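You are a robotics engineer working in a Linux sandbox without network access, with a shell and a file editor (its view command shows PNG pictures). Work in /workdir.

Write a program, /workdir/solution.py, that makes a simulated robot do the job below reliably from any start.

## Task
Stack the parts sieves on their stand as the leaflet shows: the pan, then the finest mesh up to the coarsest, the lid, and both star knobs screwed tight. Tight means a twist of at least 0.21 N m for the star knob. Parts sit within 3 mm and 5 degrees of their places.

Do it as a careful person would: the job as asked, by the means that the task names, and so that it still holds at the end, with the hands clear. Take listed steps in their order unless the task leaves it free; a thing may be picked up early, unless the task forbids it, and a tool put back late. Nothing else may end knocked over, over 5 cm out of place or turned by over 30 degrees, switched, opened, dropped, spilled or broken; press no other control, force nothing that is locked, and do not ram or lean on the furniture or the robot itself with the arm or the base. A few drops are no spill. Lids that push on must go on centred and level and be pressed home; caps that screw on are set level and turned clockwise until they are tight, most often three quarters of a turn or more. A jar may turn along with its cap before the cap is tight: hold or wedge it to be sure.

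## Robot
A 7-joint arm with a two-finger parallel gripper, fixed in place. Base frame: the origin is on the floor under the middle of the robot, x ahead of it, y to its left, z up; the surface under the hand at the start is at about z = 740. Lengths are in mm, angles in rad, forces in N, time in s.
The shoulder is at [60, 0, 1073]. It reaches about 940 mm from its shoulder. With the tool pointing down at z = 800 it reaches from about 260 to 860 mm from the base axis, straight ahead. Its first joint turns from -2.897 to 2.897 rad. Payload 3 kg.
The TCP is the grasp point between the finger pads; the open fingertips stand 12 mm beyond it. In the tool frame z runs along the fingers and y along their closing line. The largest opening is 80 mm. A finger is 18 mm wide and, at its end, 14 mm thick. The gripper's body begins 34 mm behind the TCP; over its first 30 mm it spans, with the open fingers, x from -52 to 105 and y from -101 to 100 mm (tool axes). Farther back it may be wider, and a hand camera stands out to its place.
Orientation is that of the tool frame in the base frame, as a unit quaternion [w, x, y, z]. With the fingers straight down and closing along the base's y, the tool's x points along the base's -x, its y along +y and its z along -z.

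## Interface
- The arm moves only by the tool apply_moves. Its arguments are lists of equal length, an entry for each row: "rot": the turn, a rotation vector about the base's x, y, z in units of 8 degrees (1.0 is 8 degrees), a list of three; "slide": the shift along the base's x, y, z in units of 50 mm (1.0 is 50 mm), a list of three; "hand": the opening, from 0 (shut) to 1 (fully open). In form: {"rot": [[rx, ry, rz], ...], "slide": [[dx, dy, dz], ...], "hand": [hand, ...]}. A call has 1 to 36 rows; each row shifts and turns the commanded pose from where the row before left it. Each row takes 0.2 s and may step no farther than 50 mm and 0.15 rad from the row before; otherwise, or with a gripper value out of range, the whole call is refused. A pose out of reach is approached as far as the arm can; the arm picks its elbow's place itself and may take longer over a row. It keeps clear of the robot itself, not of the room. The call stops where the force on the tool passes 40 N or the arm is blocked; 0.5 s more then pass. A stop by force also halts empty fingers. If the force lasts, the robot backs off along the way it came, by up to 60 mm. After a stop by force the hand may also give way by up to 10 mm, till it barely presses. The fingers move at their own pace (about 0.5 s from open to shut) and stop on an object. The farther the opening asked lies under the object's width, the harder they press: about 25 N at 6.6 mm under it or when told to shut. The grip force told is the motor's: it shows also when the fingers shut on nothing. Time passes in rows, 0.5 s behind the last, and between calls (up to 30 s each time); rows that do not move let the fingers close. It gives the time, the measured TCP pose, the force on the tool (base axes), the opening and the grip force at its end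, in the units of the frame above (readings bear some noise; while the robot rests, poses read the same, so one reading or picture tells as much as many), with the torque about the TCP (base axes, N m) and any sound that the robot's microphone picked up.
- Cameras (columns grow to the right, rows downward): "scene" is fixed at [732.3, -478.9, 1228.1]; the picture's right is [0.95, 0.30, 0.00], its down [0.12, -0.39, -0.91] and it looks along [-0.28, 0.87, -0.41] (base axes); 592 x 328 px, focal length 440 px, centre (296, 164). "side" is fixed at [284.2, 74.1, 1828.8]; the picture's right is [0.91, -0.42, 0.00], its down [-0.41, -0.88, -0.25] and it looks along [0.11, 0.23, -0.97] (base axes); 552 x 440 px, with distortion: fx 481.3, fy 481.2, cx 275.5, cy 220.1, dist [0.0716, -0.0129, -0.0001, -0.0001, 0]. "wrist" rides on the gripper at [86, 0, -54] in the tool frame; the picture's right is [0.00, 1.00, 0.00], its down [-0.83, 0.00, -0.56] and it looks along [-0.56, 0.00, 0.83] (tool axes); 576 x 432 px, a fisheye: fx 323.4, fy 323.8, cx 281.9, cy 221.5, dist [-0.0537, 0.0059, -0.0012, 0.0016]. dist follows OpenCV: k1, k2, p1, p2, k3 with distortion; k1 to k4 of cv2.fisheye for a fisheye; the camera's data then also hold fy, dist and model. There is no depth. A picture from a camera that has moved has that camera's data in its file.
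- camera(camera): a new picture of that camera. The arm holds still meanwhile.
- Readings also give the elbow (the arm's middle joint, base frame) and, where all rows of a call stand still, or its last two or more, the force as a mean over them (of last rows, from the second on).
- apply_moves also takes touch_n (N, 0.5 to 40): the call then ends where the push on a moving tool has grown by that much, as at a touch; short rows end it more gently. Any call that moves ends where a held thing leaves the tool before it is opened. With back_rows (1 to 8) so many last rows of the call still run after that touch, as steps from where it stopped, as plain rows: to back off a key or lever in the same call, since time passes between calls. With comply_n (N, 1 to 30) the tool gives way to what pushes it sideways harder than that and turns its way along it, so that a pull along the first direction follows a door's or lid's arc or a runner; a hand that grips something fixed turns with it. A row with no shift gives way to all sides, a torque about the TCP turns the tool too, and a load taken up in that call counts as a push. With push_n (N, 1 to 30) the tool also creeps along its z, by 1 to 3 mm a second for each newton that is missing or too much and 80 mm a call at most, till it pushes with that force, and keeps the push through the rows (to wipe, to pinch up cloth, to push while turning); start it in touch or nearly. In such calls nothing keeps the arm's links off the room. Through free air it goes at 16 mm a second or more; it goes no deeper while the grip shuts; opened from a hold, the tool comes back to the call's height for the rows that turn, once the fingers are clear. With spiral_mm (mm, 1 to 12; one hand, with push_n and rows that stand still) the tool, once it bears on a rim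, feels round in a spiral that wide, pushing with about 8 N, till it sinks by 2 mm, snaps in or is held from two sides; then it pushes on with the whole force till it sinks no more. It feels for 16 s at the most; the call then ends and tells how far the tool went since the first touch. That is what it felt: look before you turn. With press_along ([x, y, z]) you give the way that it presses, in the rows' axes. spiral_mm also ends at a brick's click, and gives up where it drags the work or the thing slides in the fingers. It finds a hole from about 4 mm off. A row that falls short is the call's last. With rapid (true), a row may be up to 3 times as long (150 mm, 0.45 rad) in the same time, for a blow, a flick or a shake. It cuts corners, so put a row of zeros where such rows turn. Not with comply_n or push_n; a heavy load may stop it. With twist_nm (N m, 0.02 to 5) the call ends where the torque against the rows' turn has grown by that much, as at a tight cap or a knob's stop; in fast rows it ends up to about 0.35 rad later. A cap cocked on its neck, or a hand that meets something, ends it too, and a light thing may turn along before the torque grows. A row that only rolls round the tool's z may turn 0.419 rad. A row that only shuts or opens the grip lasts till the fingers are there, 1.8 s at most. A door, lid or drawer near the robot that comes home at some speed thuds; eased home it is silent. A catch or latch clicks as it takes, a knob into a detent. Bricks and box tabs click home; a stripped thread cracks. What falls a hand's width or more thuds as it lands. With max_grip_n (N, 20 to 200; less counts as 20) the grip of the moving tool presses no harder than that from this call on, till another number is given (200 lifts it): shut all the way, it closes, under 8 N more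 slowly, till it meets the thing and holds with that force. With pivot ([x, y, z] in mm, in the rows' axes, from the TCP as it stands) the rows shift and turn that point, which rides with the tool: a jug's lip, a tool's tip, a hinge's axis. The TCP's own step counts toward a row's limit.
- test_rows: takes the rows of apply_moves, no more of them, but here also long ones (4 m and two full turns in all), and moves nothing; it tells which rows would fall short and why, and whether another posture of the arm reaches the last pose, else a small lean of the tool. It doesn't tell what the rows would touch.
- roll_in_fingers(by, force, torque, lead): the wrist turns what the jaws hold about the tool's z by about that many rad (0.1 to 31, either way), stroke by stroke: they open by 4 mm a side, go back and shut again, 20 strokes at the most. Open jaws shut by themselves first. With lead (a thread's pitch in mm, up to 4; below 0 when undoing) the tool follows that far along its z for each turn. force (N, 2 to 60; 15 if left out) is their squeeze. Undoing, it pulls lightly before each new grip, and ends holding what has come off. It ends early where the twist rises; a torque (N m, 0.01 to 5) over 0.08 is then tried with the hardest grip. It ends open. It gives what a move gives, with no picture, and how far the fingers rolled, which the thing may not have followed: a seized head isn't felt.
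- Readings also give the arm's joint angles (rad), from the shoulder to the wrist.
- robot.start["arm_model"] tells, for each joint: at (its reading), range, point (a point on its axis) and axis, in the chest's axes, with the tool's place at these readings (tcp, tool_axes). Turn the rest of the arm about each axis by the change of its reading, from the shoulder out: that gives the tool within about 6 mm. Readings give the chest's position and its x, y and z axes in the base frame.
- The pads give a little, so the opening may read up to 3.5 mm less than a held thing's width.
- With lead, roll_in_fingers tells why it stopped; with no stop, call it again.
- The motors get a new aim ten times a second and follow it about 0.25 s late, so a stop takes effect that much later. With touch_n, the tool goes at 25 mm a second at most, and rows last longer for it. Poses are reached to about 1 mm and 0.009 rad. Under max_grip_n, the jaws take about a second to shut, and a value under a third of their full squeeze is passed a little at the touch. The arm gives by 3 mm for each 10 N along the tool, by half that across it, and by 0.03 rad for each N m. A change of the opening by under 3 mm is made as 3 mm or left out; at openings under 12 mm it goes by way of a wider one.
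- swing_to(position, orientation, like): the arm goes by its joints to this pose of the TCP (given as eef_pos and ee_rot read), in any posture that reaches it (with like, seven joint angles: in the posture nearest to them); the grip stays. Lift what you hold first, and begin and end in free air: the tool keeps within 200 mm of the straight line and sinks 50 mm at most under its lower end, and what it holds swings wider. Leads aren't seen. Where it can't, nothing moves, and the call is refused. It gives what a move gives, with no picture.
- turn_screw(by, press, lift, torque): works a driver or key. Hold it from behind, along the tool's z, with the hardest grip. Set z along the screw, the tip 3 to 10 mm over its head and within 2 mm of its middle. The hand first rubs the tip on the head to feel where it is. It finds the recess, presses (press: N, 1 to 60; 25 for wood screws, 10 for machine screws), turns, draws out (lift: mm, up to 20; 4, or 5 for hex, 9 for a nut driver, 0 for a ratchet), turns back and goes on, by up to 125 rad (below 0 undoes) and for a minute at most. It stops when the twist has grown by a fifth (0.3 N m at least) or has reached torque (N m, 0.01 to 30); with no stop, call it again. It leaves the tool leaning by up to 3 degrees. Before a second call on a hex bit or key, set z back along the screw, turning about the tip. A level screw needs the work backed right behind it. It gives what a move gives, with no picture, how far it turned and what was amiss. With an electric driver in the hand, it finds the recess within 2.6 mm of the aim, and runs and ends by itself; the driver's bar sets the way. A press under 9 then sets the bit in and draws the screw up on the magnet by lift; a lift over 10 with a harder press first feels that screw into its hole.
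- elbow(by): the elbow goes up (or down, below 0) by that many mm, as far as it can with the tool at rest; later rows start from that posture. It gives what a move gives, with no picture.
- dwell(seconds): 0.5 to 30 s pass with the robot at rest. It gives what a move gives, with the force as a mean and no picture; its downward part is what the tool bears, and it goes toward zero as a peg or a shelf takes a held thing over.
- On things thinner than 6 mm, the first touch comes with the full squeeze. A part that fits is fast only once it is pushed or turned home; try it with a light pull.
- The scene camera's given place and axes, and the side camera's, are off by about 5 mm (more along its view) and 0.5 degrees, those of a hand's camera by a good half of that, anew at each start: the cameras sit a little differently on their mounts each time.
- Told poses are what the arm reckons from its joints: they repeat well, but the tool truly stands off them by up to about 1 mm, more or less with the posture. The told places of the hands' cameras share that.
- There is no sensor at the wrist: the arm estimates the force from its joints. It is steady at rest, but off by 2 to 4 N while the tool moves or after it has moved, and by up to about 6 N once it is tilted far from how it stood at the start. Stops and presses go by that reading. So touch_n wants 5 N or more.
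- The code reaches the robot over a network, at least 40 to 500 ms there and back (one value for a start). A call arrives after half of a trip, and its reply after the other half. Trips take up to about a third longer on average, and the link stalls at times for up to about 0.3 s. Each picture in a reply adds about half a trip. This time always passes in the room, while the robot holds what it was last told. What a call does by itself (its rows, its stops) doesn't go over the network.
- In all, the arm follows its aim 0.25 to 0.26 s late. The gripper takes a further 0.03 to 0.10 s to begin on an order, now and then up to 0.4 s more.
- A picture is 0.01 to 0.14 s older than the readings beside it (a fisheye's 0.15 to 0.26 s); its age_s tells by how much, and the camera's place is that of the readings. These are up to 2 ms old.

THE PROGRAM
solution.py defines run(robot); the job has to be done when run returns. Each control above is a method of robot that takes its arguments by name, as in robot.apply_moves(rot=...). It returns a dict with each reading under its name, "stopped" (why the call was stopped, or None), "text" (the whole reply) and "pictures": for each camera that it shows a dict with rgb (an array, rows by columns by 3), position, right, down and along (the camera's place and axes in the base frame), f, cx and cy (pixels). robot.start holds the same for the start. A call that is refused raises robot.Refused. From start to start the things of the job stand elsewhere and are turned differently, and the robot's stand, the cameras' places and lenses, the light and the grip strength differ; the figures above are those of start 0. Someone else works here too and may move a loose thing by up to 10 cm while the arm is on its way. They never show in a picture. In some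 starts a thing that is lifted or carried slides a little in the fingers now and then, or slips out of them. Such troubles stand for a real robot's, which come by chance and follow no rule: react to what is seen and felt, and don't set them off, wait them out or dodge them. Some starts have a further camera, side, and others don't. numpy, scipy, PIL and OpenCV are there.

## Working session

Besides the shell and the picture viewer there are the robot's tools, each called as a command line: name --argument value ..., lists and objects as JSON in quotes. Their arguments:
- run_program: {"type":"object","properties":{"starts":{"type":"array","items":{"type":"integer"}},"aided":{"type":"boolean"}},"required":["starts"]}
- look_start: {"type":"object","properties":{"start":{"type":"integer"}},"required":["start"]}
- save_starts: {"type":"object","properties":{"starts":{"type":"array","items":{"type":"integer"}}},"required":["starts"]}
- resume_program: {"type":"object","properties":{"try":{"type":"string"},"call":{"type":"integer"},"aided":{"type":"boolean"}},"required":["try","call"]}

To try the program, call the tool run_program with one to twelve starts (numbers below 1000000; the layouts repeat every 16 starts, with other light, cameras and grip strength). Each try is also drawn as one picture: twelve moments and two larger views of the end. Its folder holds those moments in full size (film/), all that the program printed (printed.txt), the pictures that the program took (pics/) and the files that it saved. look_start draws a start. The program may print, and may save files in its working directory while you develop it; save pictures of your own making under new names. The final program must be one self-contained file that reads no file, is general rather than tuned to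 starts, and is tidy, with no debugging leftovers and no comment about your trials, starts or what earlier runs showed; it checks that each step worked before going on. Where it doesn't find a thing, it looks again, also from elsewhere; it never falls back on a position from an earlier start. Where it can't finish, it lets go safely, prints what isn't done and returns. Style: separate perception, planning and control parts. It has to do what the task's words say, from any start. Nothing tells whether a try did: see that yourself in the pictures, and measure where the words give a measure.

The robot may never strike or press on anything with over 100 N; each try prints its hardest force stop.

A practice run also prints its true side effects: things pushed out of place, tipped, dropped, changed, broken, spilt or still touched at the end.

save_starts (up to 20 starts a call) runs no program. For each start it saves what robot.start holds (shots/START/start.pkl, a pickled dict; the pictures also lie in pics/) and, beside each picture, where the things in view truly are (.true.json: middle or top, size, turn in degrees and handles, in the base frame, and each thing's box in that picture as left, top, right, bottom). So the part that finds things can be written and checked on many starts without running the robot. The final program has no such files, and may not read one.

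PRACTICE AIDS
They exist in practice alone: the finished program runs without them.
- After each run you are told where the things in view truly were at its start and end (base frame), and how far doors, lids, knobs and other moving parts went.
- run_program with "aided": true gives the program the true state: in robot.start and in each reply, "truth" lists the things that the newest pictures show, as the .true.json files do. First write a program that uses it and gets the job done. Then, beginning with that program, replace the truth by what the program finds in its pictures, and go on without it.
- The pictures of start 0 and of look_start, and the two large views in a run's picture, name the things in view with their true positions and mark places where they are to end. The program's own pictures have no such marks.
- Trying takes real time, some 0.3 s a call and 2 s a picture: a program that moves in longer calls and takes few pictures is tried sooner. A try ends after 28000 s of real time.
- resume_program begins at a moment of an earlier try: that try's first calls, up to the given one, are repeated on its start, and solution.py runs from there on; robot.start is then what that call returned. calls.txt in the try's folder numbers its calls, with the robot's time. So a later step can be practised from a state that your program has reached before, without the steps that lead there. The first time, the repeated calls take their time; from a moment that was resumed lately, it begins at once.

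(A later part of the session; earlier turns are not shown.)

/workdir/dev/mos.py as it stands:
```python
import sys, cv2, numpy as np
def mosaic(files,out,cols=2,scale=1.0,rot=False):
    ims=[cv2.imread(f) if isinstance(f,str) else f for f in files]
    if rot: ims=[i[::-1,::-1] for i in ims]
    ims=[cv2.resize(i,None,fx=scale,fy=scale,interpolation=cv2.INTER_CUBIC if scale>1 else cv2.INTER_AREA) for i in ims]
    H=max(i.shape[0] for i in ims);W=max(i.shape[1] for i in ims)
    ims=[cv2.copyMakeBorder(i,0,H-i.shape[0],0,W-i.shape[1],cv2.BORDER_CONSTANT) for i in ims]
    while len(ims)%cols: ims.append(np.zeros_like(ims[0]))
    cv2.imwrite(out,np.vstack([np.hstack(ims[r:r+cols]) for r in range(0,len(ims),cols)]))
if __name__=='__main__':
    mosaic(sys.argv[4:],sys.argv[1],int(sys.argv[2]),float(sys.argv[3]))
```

```bash
cd /workdir; ls; ls src dev tmp runs; wc -l src/*.py dev/*.py; cat src/a_geometry.py
```

```text
dev
pics
runs
shots
solution.py
src
start0
tmp
dev:
base.py
ex1.py
ex10.py
ex11.py
ex12.py
ex13.py
ex2.py
ex3.py
ex4.py
ex5.py
ex6.py
ex7.py
ex8.py
ex9.py
m1.py
m2.py
mos.py
tools.py
vis0.py

runs:
002_start0
003_start0
004_start0
005_start0
006_start0
007_start0
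008_start0
009_start0
009_start1
009_start13
009_start16
009_start2
009_start5
009_start7
009_start9
010_start0
011_start0
012_start0
013_start0
014_start0
015_start0
016_start0

src:
a_geometry.py
b_perception.py

tmp:
a.png
b.png
cal0.npy
mount0.npy
scene_0.png
scene_1.png
side_0.png
side_1.png
sol.py
t1.py
wrist_0.png
wrist_1.png
  215 src/a_geometry.py
  225 src/b_perception.py
   42 dev/base.py
   26 dev/ex1.py
   14 dev/ex10.py
    7 dev/ex11.py
   20 dev/ex12.py
   12 dev/ex13.py
   34 dev/ex2.py
   25 dev/ex3.py
   29 dev/ex4.py
   22 dev/ex5.py
   20 dev/ex6.py
   22 dev/ex7.py
    6 dev/ex8.py
   10 dev/ex9.py
   36 dev/m1.py
   41 dev/m2.py
   11 dev/mos.py
   73 dev/tools.py
   43 dev/vis0.py
  933 total
"""Stack the pan and the sieves on their stand, put the lid on and screw both star knobs tight.

Perception fits models of the parts to the wrist camera's pictures, planning chooses grasps and routes
that keep the hand clear, and control moves the arm. The job at the end checks every step before the next.
Lengths are in mm and angles in rad; poses are 4 x 4 matrices in the base frame.
"""
import itertools
from collections import namedtuple

import cv2
import numpy as np
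from numpy import radians
from numpy.linalg import inv, norm
from scipy import ndimage
from scipy.spatial.transform import Rotation

# ======================================================================================================
# Geometry: poses, and the shapes of the parts and the hand
# ======================================================================================================

TABLE = 740.0
SHOULDER = np.array([60.0, 0.0, 1073.0])
UP = np.array([0.0, 0.0, 1.0])


def frame(position=(0, 0, 0), rotvec=(0, 0, 0)):
    pose = np.eye(4)
    pose[:3, :3] = Rotation.from_rotvec(rotvec).as_matrix()
    pose[:3, 3] = position
    return pose


def upright(position, yaw=0.0):
    return frame(position, yaw * UP)


def place(pose, points):
    return np.asarray(points, float) @ pose[:3, :3].T + pose[:3, 3]


def nudged(pose, shift=(0, 0, 0), rotvec=(0, 0, 0), about=None):
    """The pose turned about a point (its own origin by default) and shifted, both in base axes."""
    about = pose[:3, 3] if about is None else np.asarray(about, float)
    return frame(about + shift, rotvec) @ frame(-about) @ pose


def turn_between(first, second):
    """The rotation vector, in base axes, that takes one pose's axes to the other's."""
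    return Rotation.from_matrix(second[:3, :3] @ first[:3, :3].T).as_rotvec()


def swing(start, end):
    """The smallest rotation vector that takes one direction to another."""
    axis = np.cross(start, end)
    return axis / (norm(axis) + 1e-12) * np.arctan2(norm(axis), np.dot(start, end))


def tilt(pose):
    return np.arccos(np.clip(pose[2, 2], -1, 1))


def heading(vector):
    return np.arctan2(vector[1], vector[0])


def level(angle):
    return np.array([np.cos(angle), np.sin(angle), 0.0])


def wrap(angle, period=2 * np.pi):
    return (angle + period / 2) % period - period / 2


def steps(low, high, spacing, least=2):
    return np.linspace(low, high, max(least, int(np.ceil((high - low) / spacing)) + 1))


class Solid:
    """A cylinder (size: its radius) or a box (size: two half sides) along z, with bores given as (x, radius)."""

    def __init__(self, colour, size, low, high, at=(0, 0), bores=()):
        self.colour, self.low, self.high = colour, low, high
        self.round = np.isscalar(size)
        self.half = np.ones(2) * size
        self.at = np.array(at, float)
        self.bores = [(self.at + (x, 0), radius) for x, radius in bores]

    def hit(self, origin, rays):
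        """How far each unit ray runs before it meets the solid; infinite where it misses."""
        def slab(axis, low, high):
            ends = (np.array([[low], [high]]) - origin[axis]) / (rays[:, axis] + 1e-12)
            return ends.min(0), ends.max(0)

        def tube(centre, radius):
            start, flat = origin[:2] - centre, (rays[:, :2] ** 2).sum(1) + 1e-12
            middle = -rays[:, :2] @ start / flat
            square = middle ** 2 - (start @ start - radius ** 2) / flat
            half = np.where(square > 0, np.sqrt(np.abs(square)), -np.inf)
            return middle - half, middle + half

        spans = [slab(2, self.low, self.high)]
        if self.round:
            spans.append(tube(self.at, self.half[0]))
        else:
            spans += [slab(i, self.at[i] - self.half[i], self.at[i] + self.half[i]) for i in (0, 1)]
        enter, leave = np.max([s[0] for s in spans], 0), np.min([s[1] for s in spans], 0)
        for bore in self.bores:
            first, last = tube(*bore)
            enter = np.where((first < enter) & (enter < last), last, enter)
        return np.where((enter > 0) & (enter < leave), enter, np.inf)

    def distance(self, points):
        """How far the points are from the solid; below zero inside it."""
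        x, y, z = np.moveaxis(points - (*self.at, 0), -1, 0)
        if self.round:
            across = np.hypot(x, y) - self.half[0]
        else:
            across = np.maximum(np.abs(x) - self.half[0], np.abs(y) - self.half[1])
        for centre, radius in self.bores:
            across = np.maximum(across, radius - norm(points[..., :2] - centre, axis=-1))
        return np.maximum(across, np.maximum(self.low - z, z - self.high))

    def corners(self):
        return self.at + self.half * np.array([(1, 1), (-1, 1), (-1, -1), (1, -1)])

    def section(self, spacing):
        """Points round the cross-section, with their tangents, as rows of x, y, dx, dy."""
        rows = []
        for centre, radius in self.bores + [(self.at, self.half[0])] * self.round:
            angle = steps(0, 2 * np.pi, spacing / radius, least=9)[1:]
            cos, sin = np.cos(angle), np.sin(angle)
            rows.append(np.c_[centre + radius * np.c_[cos, sin], -sin, cos])
        if not self.round:
            for start, end in zip(self.corners(), np.roll(self.corners(), 1, 0)):
                along = (end - start) / norm(end - start)
                marks = steps(0, norm(end - start), spacing, least=3)[1:-1, None]
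                rows.append(np.c_[start + marks * along, np.ones_like(marks) * along])
        return np.vstack(rows)

    def edges(self, eye, spacing):
        """Points on the edges that the solid may show to an eye, and the edges' directions there."""
        ring = self.section(spacing)
        if self.round:
            to_eye = eye[:2] - self.at
            graze = np.arccos(self.half[0] / max(norm(to_eye), self.half[0]))
            posts = [self.at + self.half[0] * level(heading(to_eye) + side)[:2] for side in (graze, -graze)]
        else:
            posts = self.corners()
        rows = [np.c_[ring[:, :2], np.full(len(ring), z), ring[:, 2:], np.zeros(len(ring))]
                for z in (self.low, self.high)]
        rows += [(*post, z, *UP) for post in posts for z in steps(self.low, self.high, spacing, least=3)[1:-1]]
        return np.hsplit(np.vstack(rows), 2)

    def surface(self, spacing):
        """Points spread over the solid's surface."""
        ring = self.section(spacing)[:, :2]
        ring = ring if self.round else np.vstack([ring, self.corners()])
        points = [np.c_[ring, np.full(len(ring), z)] for z in steps(self.low, self.high, spacing)]
        marks = [steps(middle - half, middle + half, spacing)[1:-1] for middle, half in zip(self.at, self.half)]
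        faces = np.array(list(itertools.product(*marks, (self.low, self.high)))).reshape(-1, 3)
        return np.vstack(points + [faces[self.distance(faces) <= 1e-6]])


Body = namedtuple('Body', 'shape pose')


def is_round(shape):
    return all(solid.round and not solid.at.any() for solid in shape)


def extent(shape):
    """The radius of a ball round the origin that holds the shape."""
    return max((np.hypot(norm(s.at) + norm(s.half), max(s.high, -s.low)) for s in shape), default=0)


# Each part's origin is the middle of its foot, and z is up when it sits as it should.
RING_RADIUS, RING_HEIGHT, SPIGOT = 56.0, 39.0, 7.0
ROD_OFFSET, ROD_HEIGHT = 77.5, 169.5
PAN_SEAT = 13.7
BAR_TOP = 20.0
KNOB_HEIGHT = 18.3


def ring_shape(colour):
    return (Solid(colour, RING_RADIUS, SPIGOT, RING_HEIGHT, bores=[(0, 52.0)]),
            Solid(colour, 51.0, 0, SPIGOT),
            Solid(None, 52.0, SPIGOT, SPIGOT + 4))


LID = (Solid('blue', 51.0, 0, SPIGOT),
       Solid('blue', RING_RADIUS, SPIGOT, 11.6),
       Solid('blue', (92.0, 12.0), 11.6, BAR_TOP, bores=[(ROD_OFFSET, 4.6), (-ROD_OFFSET, 4.6)]),
       Solid('blue', 11.0, BAR_TOP, 39.0),
       Solid('blue', 13.0, 39.0, 43.0))
KNOB = (Solid('yellow', 7.8, 0, KNOB_HEIGHT, bores=[(0, 4.5)]),
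        Solid('black', 12.4, 4.0, 18.0),
        *(Solid('black', 4.5, 4.0, 18.0, at=10.0 * level(lobe)[:2]) for lobe in np.arange(6) * np.pi / 3))
STAND = (Solid('grey', (100.0, 70.0), 0, 12.0),
         Solid('grey', 58.3, 12.0, 20.5, bores=[(0, 52.8)]),
         *(Solid('mirror', 3.9, 12.0, ROD_HEIGHT - 13, at=(x, 0)) for x in (ROD_OFFSET, -ROD_OFFSET)),
         *(Solid('grey', 3.9, ROD_HEIGHT - 13, ROD_HEIGHT, at=(x, 0)) for x in (ROD_OFFSET, -ROD_OFFSET)))
LEAFLET = (Solid('grey', (210.0, 1.5), 0, 298.0),)
LEAFLET_LEAN = radians(28)


def hand_shape(gap):
    """The hand in the tool frame, with its fingers that far apart."""
    fingers = [solid for side in (1, -1) for solid in (
        Solid(None, (9.5, 7.0), -12, 12, at=(0, side * (gap / 2 + 7))),
        Solid(None, (11.0, 9.0), -22, -8, at=(0, side * (gap / 2 + 14))),
        Solid(None, (12.0, 13.0), -34, -18, at=(0, side * (gap / 2 + 22))))]
    return (*fingers,
            Solid(None, (33.0, 101.0), -100, -34),
            Solid(None, (78.5, 22.0), -100, -34, at=(26.5, 0)),
            Solid(None, 58.0, -290, -100))
```

```bash
cd /workdir; cat src/b_perception.py; cat dev/tools.py; cat tmp/t1.py
```

```text
# ======================================================================================================
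# Perception: colours, edges, model fits and the search for parts
# ======================================================================================================

TABLE_RGB = np.array([1.42, 1.0, 0.73])
SHADES = {'red': [(0.69, 0.14), (0.58, 0.20)],  # shares of red and blue, in white light
          'green': [(0.25, 0.26)],
          'yellow': [(0.54, 0.07), (0.49, 0.13)],
          'blue': [(0.19, 0.51), (0.25, 0.43)],
          'grey': [(0.345, 0.325)],
          'table': [(0.45, 0.23)],
          'orange': [(0.63, 0.10)]}
LAYER = {name: 3 + index for index, name in enumerate([*SHADES, 'black', 'mirror', 'background'])}
HIDDEN = -1

# How far a fit may move a thing: along the base's x, y, z, then about its own x, y, z.
RESTING = np.array([50, 50, 0, 0, 0, 0.5])
FREE = np.array([30, 30, 30, 0.4, 0.4, 0.4])
MOUNT = np.array([4, 4, 4, 0.008, 0.008, 0.008])

# How far from the model each round of a fit looks for edges.
WIDE, NEAR, FINE = (24, 12, 6, 3, 1), (8, 4, 2, 1), (2, 1, 1)

Edges = namedtuple('Edges', 'view points normals targets found coloured')
Fit = namedtuple('Fit', 'pose support count')


def colour_layers(rgb):
    """The picture balanced on the table's colour, followed by how much each pixel belongs to each colour."""
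    rgb = rgb.astype(np.float32) + 3
    red, blue = np.log(rgb[..., 0] / rgb[..., 1]), np.log(rgb[..., 2] / rgb[..., 1])
    brown = (np.abs(red - 0.35) < 0.2) & (np.abs(blue + 0.32) < 0.22)
    rgb *= TABLE_RGB / np.median(rgb[brown], 0) if brown.mean() > 0.02 else 1 / np.median(rgb)
    smooth = cv2.GaussianBlur(rgb, (0, 0), 0.8)
    shares = smooth / smooth.sum(2, keepdims=True)
    likeness = np.dstack([sum(np.exp(-((shares - (r, 1 - r - b, b)) ** 2).sum(2) / 0.005) for r, b in shades)
                          for shades in SHADES.values()])
    members = likeness / (likeness.sum(2, keepdims=True) + 1e-3)
    dull = members[..., LAYER['grey'] - 3] + members[..., LAYER['table'] - 3]
    black = dull * np.clip((0.75 - smooth[..., 0] / TABLE_RGB[0] - 0.2) / 0.2, 0, 1)
    return np.dstack([rgb, members, black, 0 * black, 0 * black]).astype(np.float32)


class View:
    """A picture of the wrist camera, with the camera's pose and the hand that hides part of it."""

    def __init__(self, picture, hand, mount):
        self.layers = colour_layers(picture['rgb'])
        self.size = np.array(picture['rgb'].shape[1::-1])
        self.focal = np.array([picture['f'], picture['fy']])
        self.centre = np.array([picture['cx'], picture['cy']])
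        self.bend = np.array([*picture['dist'][::-1], 1.0])
        self.pose = hand.pose @ mount
        self.hand = hand
        self.image_circle = cv2.erode(np.uint8(picture['rgb'].max(2) > 0) | self.middle(), np.ones((9, 9)))

    def middle(self):
        return cv2.circle(np.zeros(self.size[::-1], np.uint8), np.int32(self.centre), int(self.size[0] / 2), 1, -1)

    @property
    def eye(self):
        return self.pose[:3, 3]

    def project(self, points):
        local = (points - self.eye) @ self.pose[:3, :3]
        across = np.hypot(local[..., 0], local[..., 1]) + 1e-9
        angle = np.minimum(np.arctan2(across, local[..., 2]), 1.5)
        scale = angle * np.polyval(self.bend, angle ** 2) / across
        return self.centre + self.focal * local[..., :2] * scale[..., None]

    def rays(self, pixels):
        flat = (pixels - self.centre) / self.focal
        bent = angle = norm(flat, axis=-1, keepdims=True) + 1e-9
        for _ in range(6):
            angle = bent / np.polyval(self.bend, angle ** 2)
        return np.concatenate([flat / bent * np.sin(angle), np.cos(angle)], -1) @ self.pose[:3, :3].T

    def shows(self, pixels):
        column, row = np.moveaxis(np.clip(pixels, 0, self.size - 1).astype(int), -1, 0)
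        return ((pixels > 4) & (pixels < self.size - 5)).all(-1) & (self.image_circle[row, column] > 0)

    def sample(self, pixels):
        pixels = np.clip(pixels, 0, self.size - 1.001)
        column, row = np.moveaxis(pixels.astype(int), -1, 0)
        right, down = np.moveaxis(np.float32(pixels % 1), -1, 0)[..., None]
        upper = self.layers[row, column] * (1 - right) + self.layers[row, column + 1] * right
        lower = self.layers[row + 1, column] * (1 - right) + self.layers[row + 1, column + 1] * right
        return upper * (1 - down) + lower * down

    def open_to(self, points, known):
        """Where the points fall in the picture, and which of them neither the hand nor a known thing covers."""
        stride = 4
        grid = np.stack(np.meshgrid(*(np.arange(stride / 2, size, stride) for size in self.size)), -1)
        depth, _ = cast([self.hand, *known], self.eye, self.rays(grid.reshape(-1, 2)))
        depth = ndimage.minimum_filter(depth.reshape(grid.shape[:2]), 2)
        pixels = self.project(points)
        column, row = np.moveaxis((np.clip(pixels, 0, self.size - 1) / stride).astype(int), -1, 0)
        return pixels, self.shows(pixels) & (depth[row, column] > norm(points - self.eye, axis=-1))


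def cast(bodies, eye, rays):
    """The distance and the colour layer of what each ray meets first."""
    depth, layer = np.full(len(rays), np.inf), np.full(len(rays), LAYER['background'])
    for shape, pose in bodies:
        origin, local = place(inv(pose), eye), rays @ pose[:3, :3]
        if not (norm(np.cross(local, origin), axis=1) < extent(shape)).any():
            continue
        for solid in shape:
            length = solid.hit(origin, local)
            nearer = length < depth
            depth[nearer], layer[nearer] = length[nearer], LAYER.get(solid.colour, HIDDEN)
    return depth, layer


def visible_edges(view, group, others):
    """Points on the edges that a group of bodies shows: with their directions and the colours on either side."""
    points, tangents = [], []
    for shape, pose in group:
        eye = place(inv(pose), view.eye)
        for solid in shape:
            spacing = 6 * norm(eye - (*solid.at, solid.high)) / view.focal[0]
            local, directions = solid.edges(eye, spacing)
            points.append(place(pose, local))
            tangents.append(directions @ pose[:3, :3].T)
    points, tangents = np.vstack(points), np.vstack(tangents)
    distance = norm(points - view.eye, axis=1)
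    rays = (points - view.eye) / distance[:, None]
    sideways = np.cross(tangents, rays)
    keep = view.shows(view.project(points)) & (norm(sideways, axis=1) > 0.25)
    points, tangents, distance, rays, sideways = (a[keep] for a in (points, tangents, distance, rays, sideways))
    offset = 1.2 / view.focal[0]
    sideways *= offset / norm(sideways, axis=1, keepdims=True)
    depth, layer = cast([*group, *others, view.hand], view.eye, np.vstack([rays - sideways, rays, rays + sideways]))
    depth, (before, _, after) = np.minimum(depth, 1e4).reshape(3, -1), layer.reshape(3, -1)
    creased = np.abs(depth[0] + depth[2] - 2 * distance) > offset * distance
    keep = (depth[1] > distance - 1) & (before != HIDDEN) & (after != HIDDEN) & (creased | (before != after))
    return points[keep], tangents[keep], sideways[keep], before[keep], after[keep]


def match_edges(view, group, others, reach):
    """Looks across each edge of the model, at most `reach` mm to either side, for that edge in the picture."""
    points, tangents, sideways, before, after = visible_edges(view, group, others)
    pixels = view.project(points)
    normals = (view.project(points + 0.1 * tangents) - pixels)[:, ::-1] * (1, -1)
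    normals *= (np.sign(((view.project(points + sideways) - pixels) * normals).sum(1)) / norm(normals, axis=1))[:, None]
    limit = np.clip(reach * view.focal[0] / norm(points - view.eye, axis=1), 2, 60)[:, None]
    offsets = np.arange(-limit.max(initial=0) - 4, limit.max(initial=0) + 4, 0.5)
    profile = view.sample(pixels[:, None] + normals[:, None] * offsets[:, None])
    row = np.arange(len(points))

    contrast = 2 * norm(ndimage.gaussian_filter1d(profile[..., :3], 1.6, axis=1, order=1), axis=2)
    change = 7.5 * ndimage.gaussian_filter1d(profile[row, :, after] - profile[row, :, before], 3.0, axis=1, order=1)
    coloured = (before != after) & (before != LAYER['mirror']) & (after != LAYER['mirror'])
    gate = np.where(coloured[:, None], np.clip(change, 0, 0.6) / 0.6, float(reach <= 3))
    score = gate * np.sqrt(contrast) * (np.abs(offsets) <= limit) * (1 - 0.3 * (offsets / limit) ** 2)
    best = np.clip(score.argmax(1), 3, len(offsets) - 4)
    found = (gate[row, best] > 0.3) & (contrast[row, best] > 0.03)

    best += contrast[row[:, None], best[:, None] + np.arange(-2, 3)].argmax(1) - 2
    left, peak, right = (contrast[row, best + shift] for shift in (-1, 0, 1))
    found &= coloured | (peak >= np.maximum(left, right))
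    shift = offsets[best] + 0.25 * np.clip((right - left) / np.maximum(2 * peak - left - right, 1e-6), -1, 1)
    return Edges(view, points, normals, pixels + normals * shift[:, None], found, coloured)


def misfit(edges, points):
    """By how many pixels these points miss the edges found for them."""
    return ((edges.view.project(points) - edges.targets) * edges.normals).sum(1)


def fit(group, views, freedom, others=(), reaches=NEAR, mount_freedom=np.zeros(6)):
    """Moves a group of bodies as one until its edges lie on those in the views; may adjust the cameras too.

    Gives the first body's pose, the share of the colour edges that are where they should be, and their number.
    """
    freedom = np.r_[freedom, mount_freedom]
    freedom[5] *= not all(is_round(body.shape) for body in group)
    pose, moved = group[0].pose, np.zeros(12)
    relative = [Body(shape, inv(pose) @ own) for shape, own in group]
    for reach in reaches:
        placed, start = [Body(shape, pose @ own) for shape, own in relative], pose
        matches = [match_edges(view, placed, others, reach) for view in views]
        total = sum(edges.found.sum() for edges in matches)
        for softness in (0.5, 0.3, 0.2):
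            stiffness, pull = np.eye(12), -moved
            for edges in matches:
                view, points = edges.view, place(pose @ inv(start), edges.points)
                errors = misfit(edges, points)
                slope = np.stack([misfit(edges, points + 0.01 * axis) - errors for axis in np.eye(3)], 1) / 0.01
                camera = [-part @ view.pose[:3, :3] for part in (slope, np.cross(points - view.eye, slope))]
                rows = np.hstack([slope, np.cross(points - pose[:3, 3], slope) @ pose[:3, :3], *camera]) * freedom
                scale = np.maximum(softness * reach * norm(slope, axis=1), 0.6)
                weights = edges.found / (1 + (errors / scale) ** 2) * 4 / np.sqrt(1 + total / 10)
                stiffness, pull = stiffness + (rows.T * weights) @ rows, pull - (rows.T * weights) @ errors
            step = np.linalg.solve(stiffness, pull)
            moved = moved + step
            shift, turn, camera_shift, camera_turn = np.split(step * freedom, 4)
            pose = frame(shift) @ pose @ frame(rotvec=turn)
            for view in views:
                view.pose = view.pose @ frame(camera_shift, camera_turn)
    agreed = np.concatenate([
        (edges.found & (np.abs(misfit(edges, place(pose @ inv(start), edges.points))) < 1.5))[edges.coloured]
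        for edges in matches])
    return Fit(pose, agreed.sum() / (len(agreed) + 5), len(agreed))


def colour_spots(views, colours, radius, height, centre, span, known):
    """The places at one height where the views show a patch of these colours and this size, the best first."""
    cell = radius / 6
    marks = np.arange(-span, span, cell)
    grid = np.stack(np.meshgrid(centre[0] + marks, centre[1] + marks, [height]), -1)[:, :, 0]
    within = norm(grid[..., :2] - SHOULDER[:2], axis=-1) < 1000
    amount, weight = np.zeros((2, *within.shape))
    for view in views:
        pixels, clear = view.open_to(grid[within], known)
        column, row = np.clip(pixels, 0, view.size - 1).astype(int).T
        amount[within] += clear * sum(view.layers[row, column, LAYER[colour]] for colour in colours)
        weight[within] += clear
    share = amount / (weight + 0.2)
    inner, outer = (ndimage.gaussian_filter(share, size) for size in (3.5, 8))
    score = inner - outer
    peaks = (score == ndimage.maximum_filter(score, 7)) & (score > 0.04)
    return sorted(zip(score[peaks], grid[peaks]), key=lambda spot: -spot[0])
import sys, json, glob, pickle, types, cv2, numpy as np
sys.path.insert(0,'/workdir/dev')
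from mos import mosaic
np.set_printoptions(suppress=True,linewidth=200,precision=2)
def source(): return ''.join(open(f).read() for f in sorted(glob.glob('/workdir/src/[a-z]_*.py')))
S=types.ModuleType('S'); exec(compile(source(),'/workdir/tmp/sol.py','exec'),S.__dict__); open('/workdir/tmp/sol.py','w').write(source())
def leaf_pose(c,yaw):
    p=S.upright([0,0,0],np.radians(yaw))@S.frame(rotvec=[-S.LEAFLET_LEAN,0,0]); 
    return p
def true_body(t):
    n=t['name']; c=t['centre']; y=np.radians(t['yaw']); z=t['foot_top_z'][0]
    if 'leaflet' in n: return None
    sh=S.STAND if 'stand' in n else S.LID if 'lid' in n else S.KNOB if 'knob' in n else S.ring_shape(n.split()[0]) if ('sieve' in n or 'pan' in n) else None
    return sh and S.Body(sh,S.upright([c[0],c[1],z],y))
def pixel_rays(pic):
    h,w=pic['rgb'].shape[:2]; uv=np.stack(np.meshgrid(np.arange(w),np.arange(h)),-1).reshape(-1,2).astype(float)
    q=(uv-[pic['cx'],pic['cy']])/[pic['f'],pic.get('fy',pic['f'])]
    if pic.get('model')=='fisheye':
        k=pic['dist']; rd=np.hypot(*q.T)+1e-9; t=rd.copy()
        for _ in range(8): t=rd/(1+t*t*(k[0]+t*t*(k[1]+t*t*(k[2]+t*t*k[3]))))
        d=np.c_[q*(np.sin(t)/rd)[:,None],np.cos(t)]
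    else: d=np.c_[q,np.ones(len(q))]; d/=np.linalg.norm(d,axis=1,keepdims=True)
    return d
def tool_pose(r):
    q=r['ee_rot']; return S.frame(r['eef_pos'],S.Rotation.from_quat([*q[1:],q[0]]).as_rotvec())
def cam_pose(pic):
    p=np.eye(4); u,_,vt=np.linalg.svd(np.array([pic['right'],pic['down'],pic['along']]).T); p[:3,:3]=u@vt; p[:3,3]=pic['position']; return p
def render(pic,bodies,cam=None):
    cam=cam_pose(pic) if cam is None else cam; d=pixel_rays(pic)@cam[:3,:3].T
    best=np.full(len(d),np.inf); lab=np.full(len(d),-1); names=[]
    for bi,b in enumerate(bodies):
        I=np.linalg.inv(b.pose); o=S.place(I,cam[:3,3]); r=d@I[:3,:3].T
        for s in b.shape:
            t=s.hit(o,r); m=t<best; best[m]=t[m]; lab[m]=len(names); names.append((bi,s.colour))
    return lab.reshape(pic['rgb'].shape[:2]),names
def contour(pic,lab,zoom=2):
    im=cv2.resize(pic['rgb'][...,::-1].copy(),None,fx=zoom,fy=zoom,interpolation=cv2.INTER_CUBIC); L=cv2.resize(lab.astype(np.int16),None,fx=zoom,fy=zoom,interpolation=cv2.INTER_NEAREST)
    e=(L!=np.roll(L,1,0))|(L!=np.roll(L,1,1)); im[e]=(255,255,0); return im
def start_truth(n):
    T={}
    for f in glob.glob(f'/workdir/shots/{n}/pics/*.true.json'):
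        t=json.load(open(f)); t=t if isinstance(t,list) else t.get('things',t)
        for x in t: T[(x['name'],tuple(x['centre']))]=x
    return list(T.values())
def mkview(c,r,mount=np.eye(4)):
    a=r.get('arm',r); v=S.View(r['pictures'][c],S.Body(S.hand_shape(a['finger_gap']),tool_pose(a)),mount); v.pic=r['pictures'][c]; v.truth=r.get('truth'); v.arm=a; return v
def views_of(run,mount=np.eye(4)): return [mkview(c,r,mount) for c,r in pickle.load(open(f'/workdir/runs/{run}/shots.pkl','rb')) if c=='wrist']
def draw(v,group,others=(),reach=1,zoom=2,box=None):
    im=cv2.resize(v.pic['rgb'][...,::-1].copy(),None,fx=zoom,fy=zoom,interpolation=cv2.INTER_CUBIC)
    e=S.match_edges(v,group,others,reach); uv=v.project(e.points); err=S.misfit(e,e.points)
    for p,t,f,c,r in zip(uv,e.targets,e.found,e.coloured,err):
        q=tuple(int(round(x)) for x in (p+.5)*zoom-.5)
        col=((0,255,0) if c else (255,255,0)) if f and abs(r)<1.5 else ((0,0,255) if c else (255,0,255))
        cv2.circle(im,q,1 if zoom<3 else 2,col,-1)
    if box is not None and len(uv):
        c=((uv.min(0)+uv.max(0))/2*zoom).astype(int); M=np.float32([[1,0,box-c[0]],[0,1,box-c[1]]]); im=cv2.warpAffine(im,M,(2*box,2*box))
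    return im
def pp(p): return 'p %s yaw %.1f tilt %s'%(p[:3,3],np.degrees(S.heading(p[:3,0])),np.degrees(p[:2,2]))
def classes(v):
    cols=np.array([(0,0,255),(0,255,0),(0,255,255),(255,0,0),(200,200,200),(40,70,110),(0,128,255)],float)
    im=v.layers[...,3:10]@cols; k=v.layers[...,10:11]; return (im*(1-k)+k*np.array([255,0,255])).astype(np.uint8)
_s=pickle.load(open('/workdir/shots/0/start.pkl','rb')); CAM_IN_TOOL=np.linalg.inv(tool_pose(_s))@cam_pose(_s['pictures']['wrist'])
def mkview(c,r,mount=np.eye(4)):
    pic=r['pictures'][c]; a=r.get('arm',r); tool=cam_pose(pic)@np.linalg.inv(CAM_IN_TOOL)
    v=S.View(pic,S.Body(S.hand_shape(a.get('finger_gap',80)),tool),mount); v.pic=pic; v.truth=r.get('truth'); v.arm=a; return v
NOMINAL=CAM_IN_TOOL.copy(); NOMINAL[:3,3]=(86,0,-54)
def mkview(c,r,mount=None):
    pic=r['pictures'][c]; a=r.get('arm',r)
    tool=tool_pose(a) if 'ee_rot' in a else S.frame([1.5,.15,-.35])@cam_pose(pic)@np.linalg.inv(NOMINAL)
    v=S.View(pic,S.Body(S.hand_shape(a.get('finger_gap',80)),tool),NOMINAL if mount is None else mount); v.pic=pic; v.truth=r.get('truth'); v.arm=a; return v
def views_of(run,mount=None): return [mkview(c,r,mount) for c,r in pickle.load(open(f'/workdir/runs/{run}/shots.pkl','rb')) if c=='wrist']
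def mount_of(v): return np.linalg.inv(v.hand.pose)@v.pose
def pm(m): d=np.linalg.inv(NOMINAL)@m; return '%s %s'%(d[:3,3],S.Rotation.from_matrix(d[:3,:3]).as_rotvec()*100)
import sys,time; sys.path.insert(0,'/workdir/dev')
from tools import *
vs=views_of('003_start0')
st=S.Body(S.STAND,S.upright([440,400,740],-0.7))
t=time.time(); f=S.fit([st],vs[:11],S.RESTING,reaches=S.WIDE,mount_freedom=S.MOUNT); print(pp(f.pose),f[1:],time.time()-t)
f=S.fit([S.Body(S.STAND,f.pose)],vs[:11],S.RESTING,reaches=S.FINE,mount_freedom=S.MOUNT); print(pp(f.pose),f[1:],time.time()-t)
m=mount_of(vs[0]); print(pm(m)); np.save('/workdir/tmp/mount0.npy',m)
for v in vs[:11]:
    g=S.fit([S.Body(S.STAND,f.pose)],[v],S.RESTING); print('  ',pp(g.pose),g[1:])
ims=[]
vs=views_of('004_start0',m)+views_of('005_start0',m)
for i,v in enumerate(vs):
    B=[(t,true_body(t)) for t in v.truth]; B=[(t,b) for t,b in B if b]
    t,b=min([x for x in B if 'stand' not in x[0]['name']],key=lambda x:np.linalg.norm(x[1].pose[:3,3]+[0,0,30]-v.hand.pose[:3,3]))
    oth=[x for _,x in B if x is not b]
    g=S.fit([S.Body(b.shape,S.nudged(b.pose,[2,-2,1]))],[v],S.FREE,oth)
    print(i,t['name'][:10],t['centre'],t['foot_top_z'],t['yaw'],t['tilt'],pp(g.pose),'%.2f %d'%g[1:])
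    ims.append(draw(v,[S.Body(b.shape,g.pose)],oth))
mosaic([ims[i] for i in (1,6,14,22,34,35)],'/workdir/tmp/a.png',3,0.58)
mosaic(ims[-6:],'/workdir/tmp/b.png',3,0.58)
```

```bash
cd /workdir; cat dev/base.py; cat dev/ex13.py; ls shots/0 shots/0/pics; cat shots/0/pics/000_wrist.true.json | head -150
```

```text
import numpy as np, json, pickle
from scipy.spatial.transform import Rotation as Rot
R0=np.diag([-1.,1,-1]); rad=np.radians
def Rz(a): return Rot.from_rotvec([0,0,a]).as_matrix()
def down(yaw,pitch=0.): return Rz(yaw)@Rot.from_rotvec([0,-pitch,0]).as_matrix()@R0
def quatR(q): return Rot.from_quat([q[1],q[2],q[3],q[0]]).as_matrix()
class A:
    def __init__(s,robot,hand=1.0):
        s.r=robot; s.last=robot.start; s.hand=hand; s.shots=[]; s.sync()
    def sync(s): s.cp=s.p; s.cR=s.R
    @property
    def p(s): return np.array(s.last['eef_pos'],float)
    @property
    def R(s): return quatR(s.last['ee_rot'])
    def go(s,p=None,R=None,hand=None,step=40,turn=0.14,show=True,still=0,**kw):
        p=s.cp if p is None else np.array(p,float); R=s.cR if R is None else R
        if hand is not None: s.hand=hand
        d=p-s.cp; w=Rot.from_matrix(R@s.cR.T).as_rotvec()
        n=max(1,int(np.ceil(max(np.linalg.norm(d)/step,np.linalg.norm(w)/turn))))
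        rot=[list(w/n/np.radians(8))]*n+[[0,0,0]]*still; sl=[list(d/n/50)]*n+[[0,0,0]]*still
        s.cp,s.cR=p,R
        for i in range(0,len(rot),36):
            s.last=s.r.apply_moves(rot=rot[i:i+36],slide=sl[i:i+36],hand=[s.hand]*len(rot[i:i+36]),**kw)
            if s.last['stopped']: s.sync(); break
        if show: s.say('go %s'%np.round(p,1))
        return s.last
    def by(s,d,**kw): return s.go(s.cp+np.array(d,float),**kw)
    def say(s,t):
        l=s.last
        extra=[x for x in l['text'].split('\n') if x.split(':')[0] not in ('clock','eef_pos','ee_rot','ft_force','moment','finger_gap','grasp_force','joint angles','elbow','chest position','chest axes',"joints allow a turn about the tool's z of")]
        z=s.R[:,2]
        print(t,'->',l['eef_pos'],'yaw %.1f tilt %.2f %.2f'%(np.degrees(np.arctan2(-s.R[1,0],-s.R[0,0])),np.degrees(z[0]),np.degrees(z[1])),'F',l['ft_force'],'M',l['moment'],'gap',l['finger_gap'],l['grasp_force'],'t',l['clock'],(l['stopped'] or '')[:60],[e[:300] for e in extra if not e.startswith('mean force') and e!=l['stopped']] or '')
    def shot(s,cam='wrist'):
        r=s.r.camera(camera=cam); r['arm']=s.last; s.shots.append((cam,r)); s.truth=r.get('truth'); return r['pictures'][cam]
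    def tell(s,*names):
        for t in s.truth:
            if any(n in t['name'] for n in names): print('   TRUTH',t['name'],t['centre'],t['yaw'],t['tilt'],t['foot_top_z'])
    def cam_at(s,target,dist,yaw,pitch=0.):
        R=down(yaw,pitch); along=R@np.array([-0.5625,0,0.8268])
        c=np.array(target,float)-dist*along
        return c-R@np.array([86,0,-54.]),R
    def save(s): pickle.dump(s.shots,open('shots.pkl','wb'))
def run(robot):
    a=A(robot,0.5)
    P=np.array([600,-40,0.]); th=np.arctan2(P[1],P[0]-60)
    a.go([450,200,1030],down(0.3)); a.go(P+[0,0,1000],down(th)); a.go(P+[0,0,900],still=1); a.shot('scene'); a.shot('side'); a.shot()
    r=robot.test_rows(rot=[[0,0,0]]*3,slide=[[1,0,0],[8,0,0],[0,0,0]],hand=[1,1,1]); print({k:v for k,v in r.items() if k!='pictures'})
    r=robot.test_rows(rot=[[0,0,0]]*2,slide=[[1,0,0],[0,0,0]],hand=[1,1]); print({k:v for k,v in r.items() if k!='pictures'})
    for yaw,pitch in [(0,25),(0,32),(0,40),(0,-40),(0,-50),(0,-60),(90,-50),(90,32),(170,-50),(170,32)]:
        a.go(P+[0,0,860]); a.go(P+[0,0,860],down(th+rad(yaw),0)); a.go(P+[0,0,860],down(th+rad(yaw),rad(pitch))); a.go(P+[0,0,800],still=1)
        a.go(P+[0,0,745],step=2.5,touch_n=5); print('PITCH',yaw,pitch,a.last['eef_pos'][2]-740,a.last['joint angles'],a.last['moment']); 
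        if yaw==90: a.shot('scene')
        a.go(P+[0,0,860]); a.go(R=down(th+rad(yaw),0))
    a.save()
shots/0:
pics
start.pkl

shots/0/pics:
000_scene.json
000_scene.png
000_scene.true.json
000_side.json
000_side.png
000_side.true.json
000_wrist.json
000_wrist.png
000_wrist.true.json
{"time_s": 0.0, "things": [{"name": "grey catch pan", "centre": [504.0, 171.0, 759.0], "size": [112.0, 112.0, 39.0], "yaw": -83.0, "tilt": 0, "foot_top_z": [740.0, 779.0], "box": [71, 227, 156, 310]}, {"name": "yellow fine sieve", "centre": [103.0, 611.0, 759.0], "size": [112.0, 112.0, 39.0], "yaw": -41.0, "tilt": 0, "foot_top_z": [740.0, 779.0], "box": [426, -104, 597, 49]}, {"name": "green medium sieve", "centre": [688.0, 231.0, 759.0], "size": [112.0, 112.0, 39.0], "yaw": 24.0, "tilt": 0, "foot_top_z": [740.0, 779.0], "box": [151, 321, 219, 379]}, {"name": "red coarse sieve", "centre": [228.0, 487.0, 759.0], "size": [112.0, 112.0, 39.0], "yaw": 122.0, "tilt": 0, "foot_top_z": [740.0, 779.0], "box": [319, -42, 474, 104]}, {"name": "blue sieve lid", "centre": [284.0, 665.0, 761.0], "size": [184.0, 112.0, 43.0], "yaw": -53.0, "tilt": 0, "foot_top_z": [740.0, 783.0], "box": [443, 31, 587, 177]}, {"name": "star knob", "centre": [453.0, 554.0, 749.0], "size": [29.0, 28.0, 18.0], "yaw": 59.0, "tilt": 0, "foot_top_z": [740.0, 758.0], "box": [404, 223, 429, 249]}, {"name": "star knob", "centre": [671.0, 96.0, 749.0], "size": [29.0, 28.0, 18.0], "yaw": 30.0, "tilt": 0, "foot_top_z": [740.0, 758.0]}, {"name": "sieve stand", "centre": [435.0, 407.0, 825.0], "size": [200.0, 140.0, 170.0], "yaw": -45.0, "tilt": 0, "foot_top_z": [740.0, 909.0], "box": [192, 116, 397, 379]}, {"name": "leaflet", "centre": [703.0, 588.0, 873.0], "size": [420.0, 193.0, 265.0], "yaw": -30.0, "tilt": 0, "foot_top_z": [740.0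, 1005.0], "box": [283, 238, 570, 440]}]}
```

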